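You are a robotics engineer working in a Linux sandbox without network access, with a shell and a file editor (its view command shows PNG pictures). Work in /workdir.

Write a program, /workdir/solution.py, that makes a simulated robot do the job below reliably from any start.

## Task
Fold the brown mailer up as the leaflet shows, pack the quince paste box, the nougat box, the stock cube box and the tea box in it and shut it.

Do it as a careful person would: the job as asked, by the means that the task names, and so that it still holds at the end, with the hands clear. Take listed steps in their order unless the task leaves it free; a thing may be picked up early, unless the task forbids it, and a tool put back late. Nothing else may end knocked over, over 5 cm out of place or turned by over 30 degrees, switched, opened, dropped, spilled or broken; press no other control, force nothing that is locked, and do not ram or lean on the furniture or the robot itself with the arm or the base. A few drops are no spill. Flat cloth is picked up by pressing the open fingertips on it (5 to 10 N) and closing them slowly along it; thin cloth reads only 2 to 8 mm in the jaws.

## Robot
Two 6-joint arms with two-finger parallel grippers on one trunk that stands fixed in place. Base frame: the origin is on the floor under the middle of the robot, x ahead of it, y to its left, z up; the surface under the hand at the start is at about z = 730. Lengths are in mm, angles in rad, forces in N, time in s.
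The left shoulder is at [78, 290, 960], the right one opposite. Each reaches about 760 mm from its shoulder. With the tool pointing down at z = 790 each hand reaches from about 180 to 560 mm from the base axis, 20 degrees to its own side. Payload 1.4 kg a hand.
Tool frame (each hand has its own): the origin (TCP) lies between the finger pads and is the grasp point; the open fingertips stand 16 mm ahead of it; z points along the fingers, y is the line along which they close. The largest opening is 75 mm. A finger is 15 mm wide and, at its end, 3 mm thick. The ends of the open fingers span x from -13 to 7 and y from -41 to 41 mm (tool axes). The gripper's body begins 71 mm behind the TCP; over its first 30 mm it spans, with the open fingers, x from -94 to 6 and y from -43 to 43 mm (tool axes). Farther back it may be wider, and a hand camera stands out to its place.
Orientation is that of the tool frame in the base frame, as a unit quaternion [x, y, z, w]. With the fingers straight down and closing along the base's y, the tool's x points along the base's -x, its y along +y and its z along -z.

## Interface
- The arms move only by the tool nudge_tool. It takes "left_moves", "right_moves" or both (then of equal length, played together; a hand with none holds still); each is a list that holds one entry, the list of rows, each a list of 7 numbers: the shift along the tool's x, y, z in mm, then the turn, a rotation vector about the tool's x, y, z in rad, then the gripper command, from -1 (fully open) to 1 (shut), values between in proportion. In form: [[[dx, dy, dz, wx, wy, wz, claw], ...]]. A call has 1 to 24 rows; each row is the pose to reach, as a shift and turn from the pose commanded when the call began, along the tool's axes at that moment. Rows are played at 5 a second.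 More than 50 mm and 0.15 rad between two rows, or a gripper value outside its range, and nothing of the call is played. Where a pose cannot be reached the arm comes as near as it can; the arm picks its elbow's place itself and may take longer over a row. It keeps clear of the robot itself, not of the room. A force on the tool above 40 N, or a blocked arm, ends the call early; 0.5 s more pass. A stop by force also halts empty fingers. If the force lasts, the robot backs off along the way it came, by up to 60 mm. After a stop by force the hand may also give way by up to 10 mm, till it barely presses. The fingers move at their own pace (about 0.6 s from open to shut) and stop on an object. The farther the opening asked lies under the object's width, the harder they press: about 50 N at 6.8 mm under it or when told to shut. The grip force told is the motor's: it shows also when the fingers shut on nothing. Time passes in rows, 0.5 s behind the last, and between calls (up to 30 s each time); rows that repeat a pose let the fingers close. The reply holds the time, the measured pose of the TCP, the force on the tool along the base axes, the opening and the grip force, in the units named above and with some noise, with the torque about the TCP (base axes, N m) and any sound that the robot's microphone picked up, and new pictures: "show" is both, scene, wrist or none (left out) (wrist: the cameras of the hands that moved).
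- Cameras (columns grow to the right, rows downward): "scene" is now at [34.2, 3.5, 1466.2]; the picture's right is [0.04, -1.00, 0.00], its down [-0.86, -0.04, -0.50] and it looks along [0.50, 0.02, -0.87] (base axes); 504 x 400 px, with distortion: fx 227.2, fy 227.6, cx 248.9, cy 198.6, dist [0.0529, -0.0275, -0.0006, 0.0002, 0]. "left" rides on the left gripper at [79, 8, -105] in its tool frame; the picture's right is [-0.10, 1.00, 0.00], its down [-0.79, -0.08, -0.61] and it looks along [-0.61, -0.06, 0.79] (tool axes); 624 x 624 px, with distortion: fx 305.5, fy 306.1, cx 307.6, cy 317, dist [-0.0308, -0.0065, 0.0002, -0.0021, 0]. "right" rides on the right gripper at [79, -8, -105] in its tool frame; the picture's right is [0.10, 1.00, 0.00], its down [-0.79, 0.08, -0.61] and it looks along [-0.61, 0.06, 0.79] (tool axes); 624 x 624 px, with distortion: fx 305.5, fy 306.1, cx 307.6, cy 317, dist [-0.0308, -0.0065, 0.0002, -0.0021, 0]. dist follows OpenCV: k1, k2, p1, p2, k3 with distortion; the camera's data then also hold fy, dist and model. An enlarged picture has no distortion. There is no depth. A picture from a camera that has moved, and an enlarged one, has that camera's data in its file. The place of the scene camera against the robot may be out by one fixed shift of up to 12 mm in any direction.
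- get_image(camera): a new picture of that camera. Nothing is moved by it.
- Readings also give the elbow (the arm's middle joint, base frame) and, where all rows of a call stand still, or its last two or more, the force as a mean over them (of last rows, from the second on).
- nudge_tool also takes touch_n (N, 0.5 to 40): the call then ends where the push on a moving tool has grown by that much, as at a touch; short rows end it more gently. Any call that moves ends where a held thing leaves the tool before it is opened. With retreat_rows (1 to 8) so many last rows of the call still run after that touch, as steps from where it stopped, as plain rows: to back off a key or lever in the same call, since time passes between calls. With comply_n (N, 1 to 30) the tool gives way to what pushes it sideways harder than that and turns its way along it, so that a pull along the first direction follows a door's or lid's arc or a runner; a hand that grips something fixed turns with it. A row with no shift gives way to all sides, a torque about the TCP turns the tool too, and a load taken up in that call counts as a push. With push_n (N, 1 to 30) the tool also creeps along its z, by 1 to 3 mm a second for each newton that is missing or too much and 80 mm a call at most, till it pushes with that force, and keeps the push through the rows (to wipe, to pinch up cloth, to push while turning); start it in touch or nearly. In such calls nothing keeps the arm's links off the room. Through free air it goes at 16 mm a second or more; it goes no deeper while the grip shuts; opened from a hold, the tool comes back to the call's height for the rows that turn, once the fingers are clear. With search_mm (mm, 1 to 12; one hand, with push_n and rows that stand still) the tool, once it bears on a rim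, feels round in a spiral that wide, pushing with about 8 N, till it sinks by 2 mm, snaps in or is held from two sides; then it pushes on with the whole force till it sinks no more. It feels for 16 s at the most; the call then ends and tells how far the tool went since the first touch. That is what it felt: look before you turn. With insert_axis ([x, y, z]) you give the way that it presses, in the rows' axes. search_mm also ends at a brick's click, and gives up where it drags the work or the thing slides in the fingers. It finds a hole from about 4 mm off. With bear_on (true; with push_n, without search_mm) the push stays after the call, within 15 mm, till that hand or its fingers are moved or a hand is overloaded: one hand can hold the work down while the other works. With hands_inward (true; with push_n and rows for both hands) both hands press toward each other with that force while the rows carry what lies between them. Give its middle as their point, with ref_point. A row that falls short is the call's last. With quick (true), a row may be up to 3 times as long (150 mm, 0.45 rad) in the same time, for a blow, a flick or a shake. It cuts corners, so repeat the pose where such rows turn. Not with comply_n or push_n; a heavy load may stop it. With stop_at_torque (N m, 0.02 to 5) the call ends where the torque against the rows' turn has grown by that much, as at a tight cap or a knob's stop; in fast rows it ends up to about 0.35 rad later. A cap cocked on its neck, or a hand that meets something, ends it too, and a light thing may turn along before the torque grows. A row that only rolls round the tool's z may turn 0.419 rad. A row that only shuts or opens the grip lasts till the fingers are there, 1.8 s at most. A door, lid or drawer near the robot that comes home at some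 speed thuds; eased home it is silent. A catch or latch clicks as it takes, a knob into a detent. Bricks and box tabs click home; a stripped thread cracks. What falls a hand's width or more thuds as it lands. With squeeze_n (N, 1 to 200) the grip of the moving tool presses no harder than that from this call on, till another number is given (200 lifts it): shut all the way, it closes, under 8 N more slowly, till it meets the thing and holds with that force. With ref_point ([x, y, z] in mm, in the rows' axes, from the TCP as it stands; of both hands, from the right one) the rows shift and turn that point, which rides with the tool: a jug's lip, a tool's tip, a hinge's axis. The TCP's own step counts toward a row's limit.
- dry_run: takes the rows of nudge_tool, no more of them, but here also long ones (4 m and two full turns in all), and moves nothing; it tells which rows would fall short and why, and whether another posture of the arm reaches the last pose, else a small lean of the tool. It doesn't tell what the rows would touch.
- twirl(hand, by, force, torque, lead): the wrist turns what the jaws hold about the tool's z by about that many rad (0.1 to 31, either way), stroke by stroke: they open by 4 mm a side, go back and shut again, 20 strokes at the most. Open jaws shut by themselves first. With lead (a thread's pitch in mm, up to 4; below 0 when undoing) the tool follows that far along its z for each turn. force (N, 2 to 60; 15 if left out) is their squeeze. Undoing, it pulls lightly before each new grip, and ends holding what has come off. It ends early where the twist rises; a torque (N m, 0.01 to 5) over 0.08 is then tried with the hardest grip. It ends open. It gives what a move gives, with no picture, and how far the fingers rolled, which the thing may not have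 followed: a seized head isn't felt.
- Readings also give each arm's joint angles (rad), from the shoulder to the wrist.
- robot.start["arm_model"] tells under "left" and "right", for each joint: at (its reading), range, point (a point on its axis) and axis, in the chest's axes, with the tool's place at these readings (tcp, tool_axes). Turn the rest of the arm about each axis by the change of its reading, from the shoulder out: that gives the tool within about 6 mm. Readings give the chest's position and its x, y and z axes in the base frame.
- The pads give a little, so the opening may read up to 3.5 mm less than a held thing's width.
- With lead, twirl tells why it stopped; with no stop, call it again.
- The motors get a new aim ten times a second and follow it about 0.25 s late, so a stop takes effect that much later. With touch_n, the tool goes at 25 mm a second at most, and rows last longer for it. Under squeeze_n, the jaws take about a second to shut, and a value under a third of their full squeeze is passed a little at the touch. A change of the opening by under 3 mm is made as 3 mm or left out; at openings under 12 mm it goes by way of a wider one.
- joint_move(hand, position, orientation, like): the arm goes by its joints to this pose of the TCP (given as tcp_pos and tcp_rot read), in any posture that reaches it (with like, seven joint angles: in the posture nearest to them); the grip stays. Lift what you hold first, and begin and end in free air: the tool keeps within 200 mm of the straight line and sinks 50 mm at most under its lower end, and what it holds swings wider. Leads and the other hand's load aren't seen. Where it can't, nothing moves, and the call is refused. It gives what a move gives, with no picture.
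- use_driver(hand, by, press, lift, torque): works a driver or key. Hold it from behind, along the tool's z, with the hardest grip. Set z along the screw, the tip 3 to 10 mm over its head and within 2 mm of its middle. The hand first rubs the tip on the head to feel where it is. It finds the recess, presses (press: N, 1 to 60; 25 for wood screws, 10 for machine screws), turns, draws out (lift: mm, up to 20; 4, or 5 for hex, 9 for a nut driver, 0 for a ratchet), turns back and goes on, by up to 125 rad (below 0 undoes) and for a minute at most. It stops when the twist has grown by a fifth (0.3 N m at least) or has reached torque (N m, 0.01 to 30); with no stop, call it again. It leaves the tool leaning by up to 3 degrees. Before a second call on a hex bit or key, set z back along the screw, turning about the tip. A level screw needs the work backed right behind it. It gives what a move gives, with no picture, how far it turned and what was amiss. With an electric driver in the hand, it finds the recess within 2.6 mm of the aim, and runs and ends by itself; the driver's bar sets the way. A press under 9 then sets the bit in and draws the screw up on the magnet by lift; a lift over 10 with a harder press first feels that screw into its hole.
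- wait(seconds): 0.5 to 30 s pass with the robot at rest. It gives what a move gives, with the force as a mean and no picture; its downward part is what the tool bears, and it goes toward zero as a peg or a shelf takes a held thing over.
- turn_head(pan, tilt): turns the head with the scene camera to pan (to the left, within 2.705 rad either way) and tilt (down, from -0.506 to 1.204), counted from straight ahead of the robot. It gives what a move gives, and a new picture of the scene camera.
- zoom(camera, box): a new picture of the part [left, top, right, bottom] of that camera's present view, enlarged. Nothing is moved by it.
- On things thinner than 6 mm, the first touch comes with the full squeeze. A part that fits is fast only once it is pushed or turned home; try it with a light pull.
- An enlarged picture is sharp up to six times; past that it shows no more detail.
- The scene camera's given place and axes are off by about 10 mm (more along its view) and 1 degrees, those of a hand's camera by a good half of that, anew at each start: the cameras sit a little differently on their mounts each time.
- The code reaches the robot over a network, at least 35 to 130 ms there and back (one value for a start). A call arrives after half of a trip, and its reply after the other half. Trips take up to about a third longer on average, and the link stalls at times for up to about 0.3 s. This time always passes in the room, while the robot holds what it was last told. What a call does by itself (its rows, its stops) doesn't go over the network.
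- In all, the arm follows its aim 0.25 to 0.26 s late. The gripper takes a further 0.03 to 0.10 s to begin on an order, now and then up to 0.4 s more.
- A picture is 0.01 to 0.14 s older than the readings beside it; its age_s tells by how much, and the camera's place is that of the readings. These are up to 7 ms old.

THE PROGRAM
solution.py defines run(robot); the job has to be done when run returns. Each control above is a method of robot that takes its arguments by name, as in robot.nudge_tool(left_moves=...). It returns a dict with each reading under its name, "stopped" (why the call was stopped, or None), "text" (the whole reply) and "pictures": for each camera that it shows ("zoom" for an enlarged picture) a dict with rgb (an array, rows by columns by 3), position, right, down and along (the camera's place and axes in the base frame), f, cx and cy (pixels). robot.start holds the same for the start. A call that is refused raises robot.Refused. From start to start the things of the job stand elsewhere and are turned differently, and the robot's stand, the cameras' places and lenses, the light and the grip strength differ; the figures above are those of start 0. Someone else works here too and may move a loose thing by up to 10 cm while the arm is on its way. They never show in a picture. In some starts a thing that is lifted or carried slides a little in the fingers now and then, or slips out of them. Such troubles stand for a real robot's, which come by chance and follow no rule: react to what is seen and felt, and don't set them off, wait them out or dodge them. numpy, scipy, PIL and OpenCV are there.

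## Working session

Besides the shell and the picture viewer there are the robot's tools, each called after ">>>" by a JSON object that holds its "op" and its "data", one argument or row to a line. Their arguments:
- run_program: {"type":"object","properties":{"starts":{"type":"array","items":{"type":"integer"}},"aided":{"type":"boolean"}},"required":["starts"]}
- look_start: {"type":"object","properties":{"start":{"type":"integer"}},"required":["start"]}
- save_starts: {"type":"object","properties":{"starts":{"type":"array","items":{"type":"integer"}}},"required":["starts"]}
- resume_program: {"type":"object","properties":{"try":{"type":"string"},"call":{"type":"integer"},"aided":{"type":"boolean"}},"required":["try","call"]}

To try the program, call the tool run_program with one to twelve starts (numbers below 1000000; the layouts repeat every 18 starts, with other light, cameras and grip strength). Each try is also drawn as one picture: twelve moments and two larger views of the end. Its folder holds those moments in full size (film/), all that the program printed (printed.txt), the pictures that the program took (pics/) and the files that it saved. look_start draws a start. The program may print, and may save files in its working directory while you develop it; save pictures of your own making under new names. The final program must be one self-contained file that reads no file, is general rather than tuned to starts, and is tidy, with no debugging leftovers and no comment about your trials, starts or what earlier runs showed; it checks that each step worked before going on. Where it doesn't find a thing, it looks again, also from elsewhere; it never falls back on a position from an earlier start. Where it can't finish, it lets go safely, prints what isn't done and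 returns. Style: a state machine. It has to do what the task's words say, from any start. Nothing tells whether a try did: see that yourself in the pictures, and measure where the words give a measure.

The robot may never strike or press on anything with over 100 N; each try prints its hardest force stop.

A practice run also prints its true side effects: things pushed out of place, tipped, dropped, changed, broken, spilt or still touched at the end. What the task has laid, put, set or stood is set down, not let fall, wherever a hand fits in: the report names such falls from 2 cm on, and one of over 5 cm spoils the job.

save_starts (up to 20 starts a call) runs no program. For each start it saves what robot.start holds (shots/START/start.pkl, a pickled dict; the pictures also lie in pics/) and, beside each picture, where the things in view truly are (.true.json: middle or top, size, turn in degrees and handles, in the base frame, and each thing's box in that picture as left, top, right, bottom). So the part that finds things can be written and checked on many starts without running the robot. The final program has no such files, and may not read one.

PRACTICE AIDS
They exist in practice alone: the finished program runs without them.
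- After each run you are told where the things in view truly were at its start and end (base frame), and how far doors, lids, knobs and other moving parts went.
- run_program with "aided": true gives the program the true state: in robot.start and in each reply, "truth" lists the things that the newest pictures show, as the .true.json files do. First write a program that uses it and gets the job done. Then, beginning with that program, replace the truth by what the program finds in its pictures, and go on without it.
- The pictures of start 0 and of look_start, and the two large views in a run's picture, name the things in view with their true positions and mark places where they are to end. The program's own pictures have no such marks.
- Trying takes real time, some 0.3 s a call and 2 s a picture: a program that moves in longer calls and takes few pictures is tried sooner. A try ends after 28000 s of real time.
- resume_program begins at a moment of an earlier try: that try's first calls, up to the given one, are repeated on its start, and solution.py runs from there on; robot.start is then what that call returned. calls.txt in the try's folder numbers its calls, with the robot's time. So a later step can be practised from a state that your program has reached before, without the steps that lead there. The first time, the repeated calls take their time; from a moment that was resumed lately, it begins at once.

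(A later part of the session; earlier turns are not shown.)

View /workdir/runs/020_start11/sheet0.png

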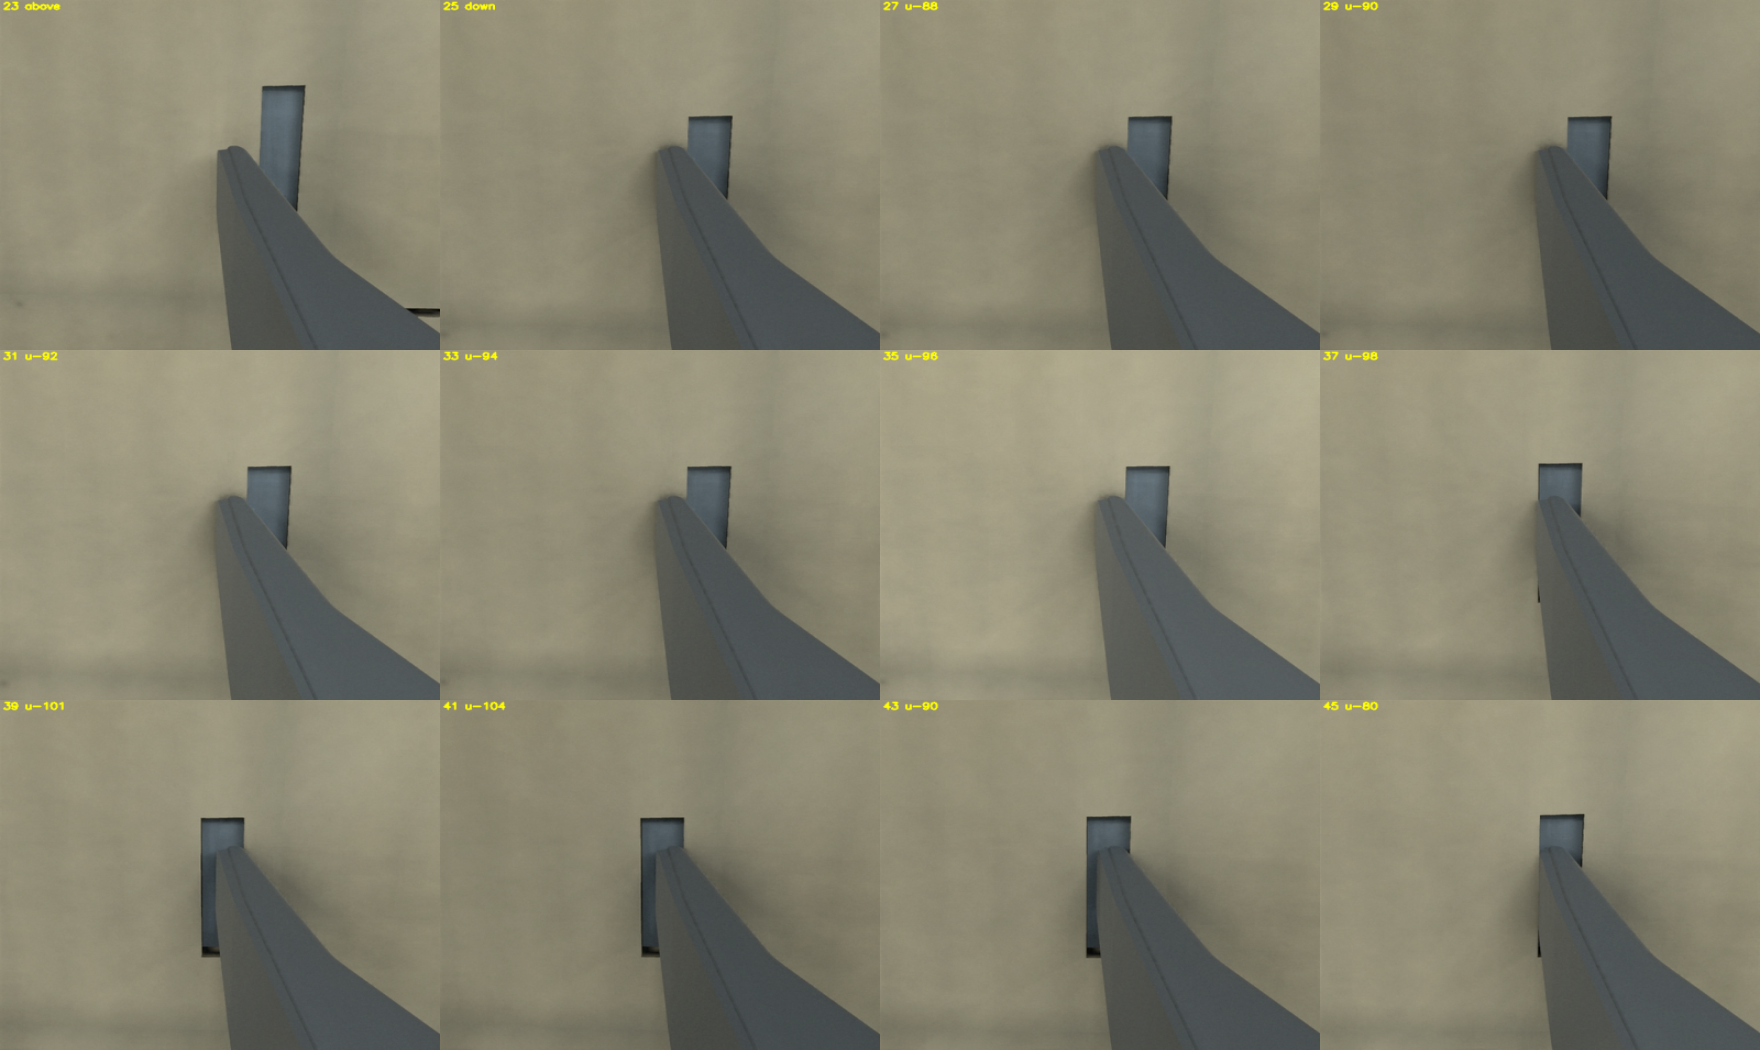

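```bash
cd /workdir/dev; ls; wc -l *.py; cat build.sh a_math.py b_arm.py
```

```text
a_math.py
b_arm.py
build.sh
c_rig.py
d_view.py
e1.py
e2.py
e_blank.py
f_cal.py
g_job0.py
kin.py
lib.py
m1.py
mot0.py
vis0.py
x1.py
x10.py
x11.py
x12.py
x2.py
x3.py
x4.py
x5.py
x6.py
x7.py
x8.py
x9.py
z_dev.py
   102 a_math.py
   141 b_arm.py
   154 c_rig.py
    66 d_view.py
    13 e1.py
    29 e2.py
   143 e_blank.py
    54 f_cal.py
    60 g_job0.py
    59 kin.py
   653 lib.py
    20 m1.py
    41 mot0.py
    98 vis0.py
    29 x1.py
    25 x10.py
    25 x11.py
    21 x12.py
    24 x2.py
    28 x3.py
    42 x4.py
    22 x5.py
    26 x6.py
    43 x7.py
    35 x8.py
    49 x9.py
    60 z_dev.py
  2062 total
cd /workdir/dev; cat a_math.py b_arm.py c_rig.py d_view.py e_blank.py f_cal.py "$@" > ../solution.py; python3 -m py_compile ../solution.py
import math

import cv2
import numpy as np
from scipy.ndimage import map_coordinates
from scipy.optimize import least_squares
from scipy.spatial.transform import Rotation

TABLE = 730.0
UP = np.array([0.0, 0.0, 1.0])
DOWN = np.diag([-1.0, 1.0, -1.0])
SIDE = {"left": 1, "right": -1}
OTHER = {"left": "right", "right": "left"}


# ---------------------------------------------------------------- geometry

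def unit(v):
    v = np.asarray(v, float)
    return v / np.linalg.norm(v)


def rot(v):
    """Rotation matrix of a rotation vector."""
    return cv2.Rodrigues(np.array(v, float))[0]


def log(R):
    """Rotation vector of a rotation matrix."""
    w = np.array([R[2, 1] - R[1, 2], R[0, 2] - R[2, 0], R[1, 0] - R[0, 1]]) / 2
    s, c = math.sqrt(w @ w), (R[0, 0] + R[1, 1] + R[2, 2] - 1) / 2
    if c < -0.9:
        return Rotation.from_matrix(R).as_rotvec()
    return w if s < 1e-9 else w * (math.atan2(s, c) / s)


def pose(R=None, p=(0, 0, 0)):
    T = np.eye(4)
    if R is not None:
        T[:3, :3] = R
    T[:3, 3] = p
    return T


def inv(T):
    return pose(T[:3, :3].T, -T[:3, :3].T @ T[:3, 3])


def carry(T, P):
    return np.asarray(P, float) @ T[:3, :3].T + T[:3, 3]


def twist(x):
    return pose(rot(x[3:]), x[:3])


def hinge(point, axis, angle):
    R = rot(axis * angle)
    return pose(R, point - R @ point)


def shifted(T, d):
    return pose(T[:3, :3], T[:3, 3] + d)


def blend(A, B, t):
    return pose(rot(log(B[:3, :3] @ A[:3, :3].T) * t) @ A[:3, :3], A[:3, 3] * (1 - t) + B[:3, 3] * t)


def gap(A, B):
    """Distance and angle between two poses."""
    return np.linalg.norm(A[:3, 3] - B[:3, 3]), np.linalg.norm(log(A[:3, :3].T @ B[:3, :3]))


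def axes(z, x=None, y=None):
    """Orientation with this z axis and, as nearly as possible, this x or y axis."""
    z = unit(z)
    if x is None:
        x = np.cross(y, z)
    x = unit(x - z * np.dot(x, z))
    return np.c_[x, np.cross(z, x), z]


def flat_pose(x, y, yaw, z):
    return pose(rot([0, 0, yaw]), (x, y, z))


def yaw_of(T):
    return math.atan2(T[1, 0], T[0, 0])


def wrap(a):
    return (a + math.pi) % (2 * math.pi) - math.pi


def cosd(a):
    return math.cos(math.radians(a))


def sind(a):
    return math.sin(math.radians(a))


# ---------------------------------------------------------------- one arm

JOINTS = [0, 1, 3, 4, 5, 6]
REST = np.array([0, 0, np.pi / 2, 0, np.pi / 2, 0])
LINK_MASS = np.array([0.15, 1.47, 0.98, 0.46, 0.35, 0.75])
LINK_CENTRE = np.array([[10, 0, 21], [20, 0, 173], [150, 0, 359], [325, 0, 411], [350, 0, 365], [430, 0, 361.0]])
FLEX = np.radians([0, 0.08, 0, 0.52, 0.9, 0])       # give of each joint under gravity, per N m
STIFFNESS = np.array([80, 80, 80, 10, 10, 10.0])    # of the motors, in N m per rad
FRICTION = np.radians([0.18, 0.55, 0.42, 0.32, 0.42, 0.3])   # how far each joint trails its aim


def read_pose(reply, hand):
    return pose(Rotation.from_quat(reply[hand + "_tcp_rot"]).as_matrix(), reply[hand + "_tcp_pos"])


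def camera_pose(picture):
    return pose(np.c_[unit(picture["right"]), unit(picture["down"]), unit(picture["along"])], picture["position"])


class Arm:
    """Kinematics of an arm as its motors read it, and as it truly is once calibrated."""

    def __init__(self, hand, start):
        self.hand, self.side = hand, SIDE[hand]
        model = start["arm_model"][hand]
        chest = pose(np.array(start["chest axes"]).T.round(), np.round(start["chest position"]))
        at = np.array(model["at"])[JOINTS]
        self.low, self.high = np.array(model["range"])[JOINTS].T
        self.points = carry(chest, np.array(model["point"])[JOINTS])
        self.axes = np.array([unit(a) for a in np.array(model["axis"])[JOINTS]])
        self.tip = chest @ pose(axes(model["tool_axes"][2], x=np.array(model["tool_axes"][0])), model["tcp"])
        links = self.links(2 * REST - at)
        self.points = np.array([carry(L, p) for L, p in zip(links, self.points)])
        self.axes = np.array([(L[:3, :3] @ a).round() for L, a in zip(links, self.axes)])
        self.tip = links[-1] @ self.tip
        self.tip[:3, :3] = self.tip[:3, :3].round()
        self.root = pose(None, self.points[0])
        self.mount = inv(self.nominal(at)) @ camera_pose(start["pictures"][hand])
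        self.set_errors(np.zeros(22))
        self.q = at                                 # the joints as wanted
        self.aim = read_pose(start, hand)           # the pose last commanded
        self.lead = np.zeros(6)                     # the way each joint last went, -1 to 1
        self.force = np.zeros(3)                    # the force that the fingertips are to exert
        self.sent = at                              # the joints last aimed at, friction aside
        self.opening = float(np.clip(start[hand + "_gripper_width"], 0, 75))

    def set_errors(self, x):
        self.errors = np.array(x)
        self.base = self.root @ twist(x[0:6]) @ inv(self.root)
        self.offset = np.r_[0, x[6:10], 0]
        self.flange = twist(x[10:16])
        self.lens = self.mount @ twist(x[16:22])

    def links(self, q):
        T, out = np.eye(4), []
        for point, axis, angle in zip(self.points, self.axes, q - REST):
            T = T @ hinge(point, axis, angle)
            out.append(T)
        return out

    def nominal(self, q):
        return self.links(q)[-1] @ self.tip

    def sag(self, q):
        L = np.array(self.links(q))
        R, t = L[:, :3, :3], L[:, :3, 3]
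        centre = np.einsum("nij,nj->ni", R, LINK_CENTRE + self.points[0]) + t
        point, axis = np.einsum("nij,nj->ni", R, self.points) + t, np.einsum("nij,nj->ni", R, self.axes)
        weight = LINK_MASS * 9.81e-3
        lever = np.cumsum((centre * weight[:, None])[::-1], 0)[::-1] - point * np.cumsum(weight[::-1])[::-1, None]
        return FLEX * (axis[:, 1] * lever[:, 0] - axis[:, 0] * lever[:, 1])

    def tool(self, q=None):
        q = self.q if q is None else q
        return self.base @ self.nominal(q + self.offset + self.sag(q)) @ self.flange

    def jacobian(self, L, at):
        axis = np.einsum("nij,nj->ni", L[:, :3, :3], self.axes)
        point = np.einsum("nij,nj->ni", L[:, :3, :3], self.points) + L[:, :3, 3]
        return np.cross(axis, at - point).T, axis.T

    def strain(self, q, force):
        """How far the joints have to be aimed past q for the fingertips to exert this force."""
        if not force.any():
            return np.zeros(6)
        L = np.array(self.links(q))
        return self.jacobian(L, carry(L[-1] @ self.tip, (0, 0, 16)))[0].T @ force / 1000 / STIFFNESS

    def descend(self, goal, q, steps=40):
        """Joints that bring the nominal chain to the goal, and the miss in mm."""
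        scale = np.array([1, 1, 1, 200, 200, 200.0])
        for _ in range(steps):
            L = np.array(self.links(q))
            T = L[-1] @ self.tip
            miss = np.r_[goal[:3, 3] - T[:3, 3], log(goal[:3, :3] @ T[:3, :3].T)] * scale
            if np.abs(miss).max() < 0.02:
                break
            J = np.vstack(self.jacobian(L, T[:3, 3])) * scale[:, None]
            step = np.linalg.solve(J.T @ J + 20 * np.eye(6), J.T @ miss)
            q = np.clip(q + step * min(1, 0.4 / np.abs(step).max()), self.low + 0.03, self.high - 0.03)
        return q, np.linalg.norm(miss)

    def solve(self, T, q=None):
        """Joint readings at which the tool truly has the pose T, and the miss in mm."""
        goal = inv(self.base) @ T @ inv(self.flange)
        if q is None:
            wrist = carry(goal, (-44, 0, -166)) - self.points[0]
            turn = -self.side * math.atan2(wrist[1], wrist[0])
            q = np.array([turn, 0.6, 1.5, 0.6, 1.57, 0])
            q[5] = min(np.linspace(-1.8, 1.8, 5), key=lambda r: gap(self.nominal(np.r_[q[:5], r]), goal)[1])
        else:
            q = q + self.offset
        bent, miss = self.descend(goal, q)
        q = bent - self.offset - self.sag(bent - self.offset)
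        return q, miss + 200 * np.abs(q - np.clip(q, self.low + 0.02, self.high - 0.02)).sum()

    def balls(self, q, opening):
        """Balls (x, y, z, radius) that stand for the hand, its camera, the wrist and the forearm."""
        L = [self.base @ T for T in self.links(q + self.offset)]
        tool, w = L[5] @ self.tip @ self.flange, opening / 2
        finger = [(0, 1, 12, 5), (-6, 3, 0, 10), (-14, 6, -18, 14), (-10, 12, -45, 17), (-45, 12, -45, 17), (-78, 13, -56, 16)]
        hand = [(x, s * (y + w), z, r) for x, y, z, r in finger for s in (1, -1)]
        hand += [(x, y, -76, 20) for x in (-10, -44, -78) for y in (-29, 0, 29)]
        hand += [(-44, 0, z, 33) for z in (-105, -135, -170)] + [(x, 0, -105, 8) for x in (5, 25, 45, 62)]
        hand = np.array(hand + [(79, 8 * self.side, -105, 18)], float)
        elbow, wrist, knuckle = carry(L[2], self.points[2]), carry(L[2], self.points[3]), self.points[4]
        rest = [(*carry(L[3], knuckle + UP * h), 38) for h in (0, 28)] + [(*wrist, 48)]
        rest += [(*carry(L[3], knuckle + (-40, 0, -10)), 38)] + [(*(wrist + (elbow - wrist) * t), 48) for t in (0.25, 0.5, 0.75)]
        return np.r_[np.c_[carry(tool, hand[:, :3]), hand[:, 3]], rest]

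    def read_joints(self, reply):
        """The joints in a reply, refined by the more finely given poses of the tool and its camera."""
        q = np.array(reply[self.hand + "_joint angles"])[JOINTS]
        T = self.nominal(q)
        T[:3, 3] = reply[self.hand + "_tcp_pos"]
        picture = reply.get("pictures", {}).get(self.hand)
        if picture:
            T[:3, :3] = camera_pose(picture)[:3, :3] @ self.mount[:3, :3].T
        return self.descend(T, q, 3)[0]
```

```bash
cd /workdir/dev; cat c_rig.py d_view.py
```

```text
# ---------------------------------------------------------------- both arms

class Trouble(Exception):
    """A step did not go as planned."""


def body_room(balls):
    """Clearance of the balls from the plate that carries the arms."""
    outside = np.c_[balls[:, 0] - 160, np.abs(balls[:, 2] - 842) - 12].clip(0)
    return (np.linalg.norm(outside, axis=1) - balls[:, 3]).min()


def room_between(a, b):
    return (np.linalg.norm(a[:, None, :3] - b[None, :, :3], axis=2) - a[:, None, 3] - b[None, :, 3]).min()


class Track:
    """A motion of one hand under construction: rows of joint readings, finger opening and fingertip force."""

    def __init__(self, arm):
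        self.arm, self.rows = arm, []
        self.q, self.opening, self.force = arm.q, arm.opening, arm.force

    def add(self, q, opening=None, force=None):
        self.q = q
        self.opening = self.opening if opening is None else opening
        self.force = self.force if force is None else np.array(force, float)
        self.rows.append((self.q, self.opening, self.force))
        return self

    def hold(self, rows=1, opening=None):
        for _ in range(rows):
            self.add(self.q, opening)
        return self

    def press(self, force, rows=3):
        """Changes the force evenly, staying in place."""
        for f in np.linspace(self.force, force, rows + 1)[1:]:
            self.add(self.q, force=f)
        return self

    def line(self, *poses, step=30.0, turn=0.11, opening=None, force=None):
        """Straight lines through the poses; the opening and the force change evenly along the first one."""
        for B in poses:
            A, first = self.arm.tool(self.q), np.r_[self.opening, self.force]
            last = np.r_[self.opening if opening is None else opening, self.force if force is None else force]
            distance, angle = gap(A, B)
            n = max(1, math.ceil(max(distance / step, angle / turn) - 1e-3))
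            for i in range(1, n + 1):
                q, miss = self.arm.solve(blend(A, B, i / n), self.q)
                if miss > 3:
                    raise Trouble(f"the {self.arm.hand} hand cannot reach {B[:3, 3].round()}")
                now = first + (last - first) * i / n
                self.add(q, now[0], now[1:])
        return self

    def swing(self, goal, opening=None):
        """A move joint by joint to a pose or to joint readings."""
        if np.shape(goal) == (4, 4):
            T = goal
            goal, miss = self.arm.solve(T)
            if miss > 3:
                raise Trouble(f"the {self.arm.hand} hand cannot reach {T[:3, 3].round()}")
        first = self.q
        tools = [self.arm.nominal(first + (goal - first) * t) for t in np.linspace(0, 1, 9)]
        pace = max(max(d / 38, a / 0.115) for d, a in (gap(A, B) for A, B in zip(tools, tools[1:])))
        n = max(1, math.ceil(8 * max(pace, np.abs(goal - first).max() / 8 / 0.2)))
        for i in range(1, n + 1):
            self.add(first + (goal - first) * i / n, opening)
        return self


class Rig:
    """Sends tracks to the robot, making up for joint friction, and takes pictures."""

    def __init__(self, robot):
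        self.robot, self.reply = robot, robot.start
        self.arms = {hand: Arm(hand, robot.start) for hand in SIDE}
        self.scene = {k: v for k, v in robot.start["pictures"]["scene"].items() if k != "rgb"}
        self.size = robot.start["pictures"]["scene"]["rgb"].shape[1::-1]
        self.eye = camera_pose(self.scene)

    def track(self, hand):
        return Track(self.arms[hand])

    def play(self, *tracks, **options):
        """Plays the tracks together; raises Trouble where a call is stopped or falls short."""
        tracks = [t for t in tracks if t.rows]
        sent = [t.arm.aim for t in tracks]
        rows = self.aims(tracks)
        for first in range(0, len(rows), 24):
            part, moves = rows[first:first + 24], {}
            for k, track in enumerate(tracks):
                steps = [(inv(sent[k]) @ row[k][0], row[k][1]) for row in part]
                moves[track.arm.hand + "_moves"] = [[[*D[:3, 3].tolist(), *log(D[:3, :3]).tolist(), 1 - w / 37.5] for D, w in steps]]
                sent[k] = part[-1][k][0]
            extra = {k: v for k, v in options.items() if k != "show" or first + 24 >= len(rows)}
            self.reply = self.robot.nudge_tool(**moves, **extra)
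            if self.reply["stopped"] or "out of reach" in self.reply["text"]:
                for track in tracks:
                    self.take_over(track.arm)
                short = [line for line in self.reply["text"].split("\n") if "out of reach" in line]
                raise Trouble(f"a move was cut short: {self.reply['stopped'] or short[0]}")
        return self.reply

    @staticmethod
    def aims(tracks):
        """Row by row, the pose and opening to command for each track, in steps that a row may take."""
        rows = []
        for i in range(max((len(t.rows) for t in tracks), default=0)):
            before = [t.arm.aim for t in tracks]
            for track in tracks:
                arm = track.arm
                arm.q, arm.opening, arm.force = track.rows[min(i, len(track.rows) - 1)]
                q = arm.q + arm.strain(arm.q, arm.force)
                arm.lead = np.clip(arm.lead + (q - arm.sent) / (0.5 * FRICTION), -1, 1)
                arm.sent, arm.aim = q, arm.nominal(q + FRICTION * arm.lead)
            n = math.ceil(max(max(d / 48, a / 0.143, 1) for d, a in (gap(A, t.arm.aim) for A, t in zip(before, tracks))))
            rows += [[(blend(A, t.arm.aim, j / n), t.arm.opening) for A, t in zip(before, tracks)] for j in range(1, n + 1)]
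        return rows

    def take_over(self, arm):
        """Goes on from where the arm reads to be."""
        arm.q, arm.aim = arm.read_joints(self.reply), read_pose(self.reply, arm.hand)
        arm.sent, arm.lead, arm.force = arm.q, np.zeros(6), np.zeros(3)

    def where(self, hand):
        """The true pose of the tool by the last readings."""
        arm = self.arms[hand]
        return arm.tool(arm.read_joints(self.reply))

    def lag(self, hand):
        """How far the tool is from where it is wanted."""
        return self.where(hand)[:3, 3] - self.arms[hand].tool()[:3, 3]

    def look(self, points, margin=20.0):
        """An enlarged scene picture that holds these points."""
        corners = np.concatenate([np.reshape(points, (-1, 3)) + d for d in np.r_[np.eye(3), -np.eye(3)] * margin])
        xy = project(self.scene, self.eye, corners)
        size = np.array(self.size, float)
        half = size / 2 * np.clip((np.ptp(xy, axis=0) / size).max(), 1 / 6, 1)
        middle = np.clip((xy.min(0) + xy.max(0)) / 2, half, size - half)
        box = np.r_[middle - half, middle + half].round().astype(int).tolist()
        self.reply = self.robot.zoom(camera="scene", box=box)
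        return View(self.reply["pictures"]["zoom"], self.eye)

    def hand_view(self, hand):
        """The picture of that hand's camera in the last reply."""
        arm = self.arms[hand]
        view = View(self.reply["pictures"][hand], self.where(hand) @ arm.lens)
        view.joints = arm.read_joints(self.reply)
        return view


# ---------------------------------------------------------------- pictures

TINTS = {"card": (0.20, 0.305), "quince paste box": (0.54, 0.13), "nougat box": (-0.16, -0.25),
         "stock cube box": (0.25, 1.0), "tea box": (-0.26, 0.32)}   # log red/green, log green/blue against the table


def project(lens, camera, P):
    X = (np.asarray(P, float) - camera[:3, 3]) @ camera[:3, :3]
    z = np.maximum(X[..., 2], 5)
    x, y = X[..., 0] / z, X[..., 1] / z
    if lens.get("dist") is not None:
        k1, k2, p1, p2, k3 = lens["dist"]
        r = np.minimum(x * x + y * y, 2.5)
        g = 1 + r * (k1 + r * (k2 + r * k3))
        x, y = x * g + 2 * p1 * x * y + p2 * (r + 2 * x * x), y * g + p1 * (r + 2 * y * y) + 2 * p2 * x * y
    return np.stack([x * lens["f"] + lens["cx"], y * lens.get("fy", lens["f"]) + lens["cy"]], -1)


def sample(image, xy):
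    return map_coordinates(image, [xy[..., 1], xy[..., 0]], order=1, mode="nearest")


class View:
    """A picture with the true pose of its camera."""

    def __init__(self, picture, camera):
        self.lens = {k: picture[k] for k in ("f", "fy", "cx", "cy", "dist") if k in picture}
        self.rgb, self.camera = picture["rgb"], camera
        self.height, self.width = self.rgb.shape[:2]
        smooth = cv2.GaussianBlur(self.rgb.astype("f4"), (0, 0), 0.7)
        self.grey, self.warmth = smooth.mean(2), smooth[..., 0] - smooth[..., 2]
        logs = np.log(smooth + 4)
        self.chroma = logs[..., :2] - logs[..., 1:]
        self.white = None

    def project(self, P, camera=None):
        return project(self.lens, self.camera if camera is None else camera, P)

    def inside(self, xy, border=3):
        x, y = xy[..., 0], xy[..., 1]
        return (x > border) & (x < self.width - 1 - border) & (y > border) & (y < self.height - 1 - border)

    def balance(self):
        """The tint of the table: that of the commonest colourless, not too dark pixels."""
        if self.white is None:
            chroma = self.chroma[::3, ::3][self.grey[::3, ::3] > 0.6 * np.median(self.grey)]
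            chroma = chroma[chroma.sum(1) < np.percentile(chroma.sum(1), 8) + 0.25]
            self.white = np.median(chroma, 0)
        return self.white

    def likeness(self, tint):
        """Per pixel, 1 for this tint and 0 for colourless or other tints."""
        tint, chroma = np.array(tint, "f4"), self.chroma - self.balance()
        size = np.linalg.norm(tint)
        along = chroma @ tint / size ** 2
        across = np.abs(chroma[..., 0] * tint[1] - chroma[..., 1] * tint[0]) / size
        return (np.clip((along - 0.35) / 0.3, 0, 1) * np.clip((2.1 - along) / 0.3, 0, 1)
                * np.clip((0.10 + 0.12 * size - across) / 0.05, 0, 1)).astype("f4")

    def from_above(self, image, x, y, z):
        """The image laid on a level plane; rows follow x and columns y."""
        X, Y = np.meshgrid(x, y, indexing="ij")
        xy = self.project(np.stack([X, Y, np.full(X.shape, z)], -1)).astype("f4")
        return cv2.remap(image, xy[..., 0], xy[..., 1], cv2.INTER_LINEAR)
```

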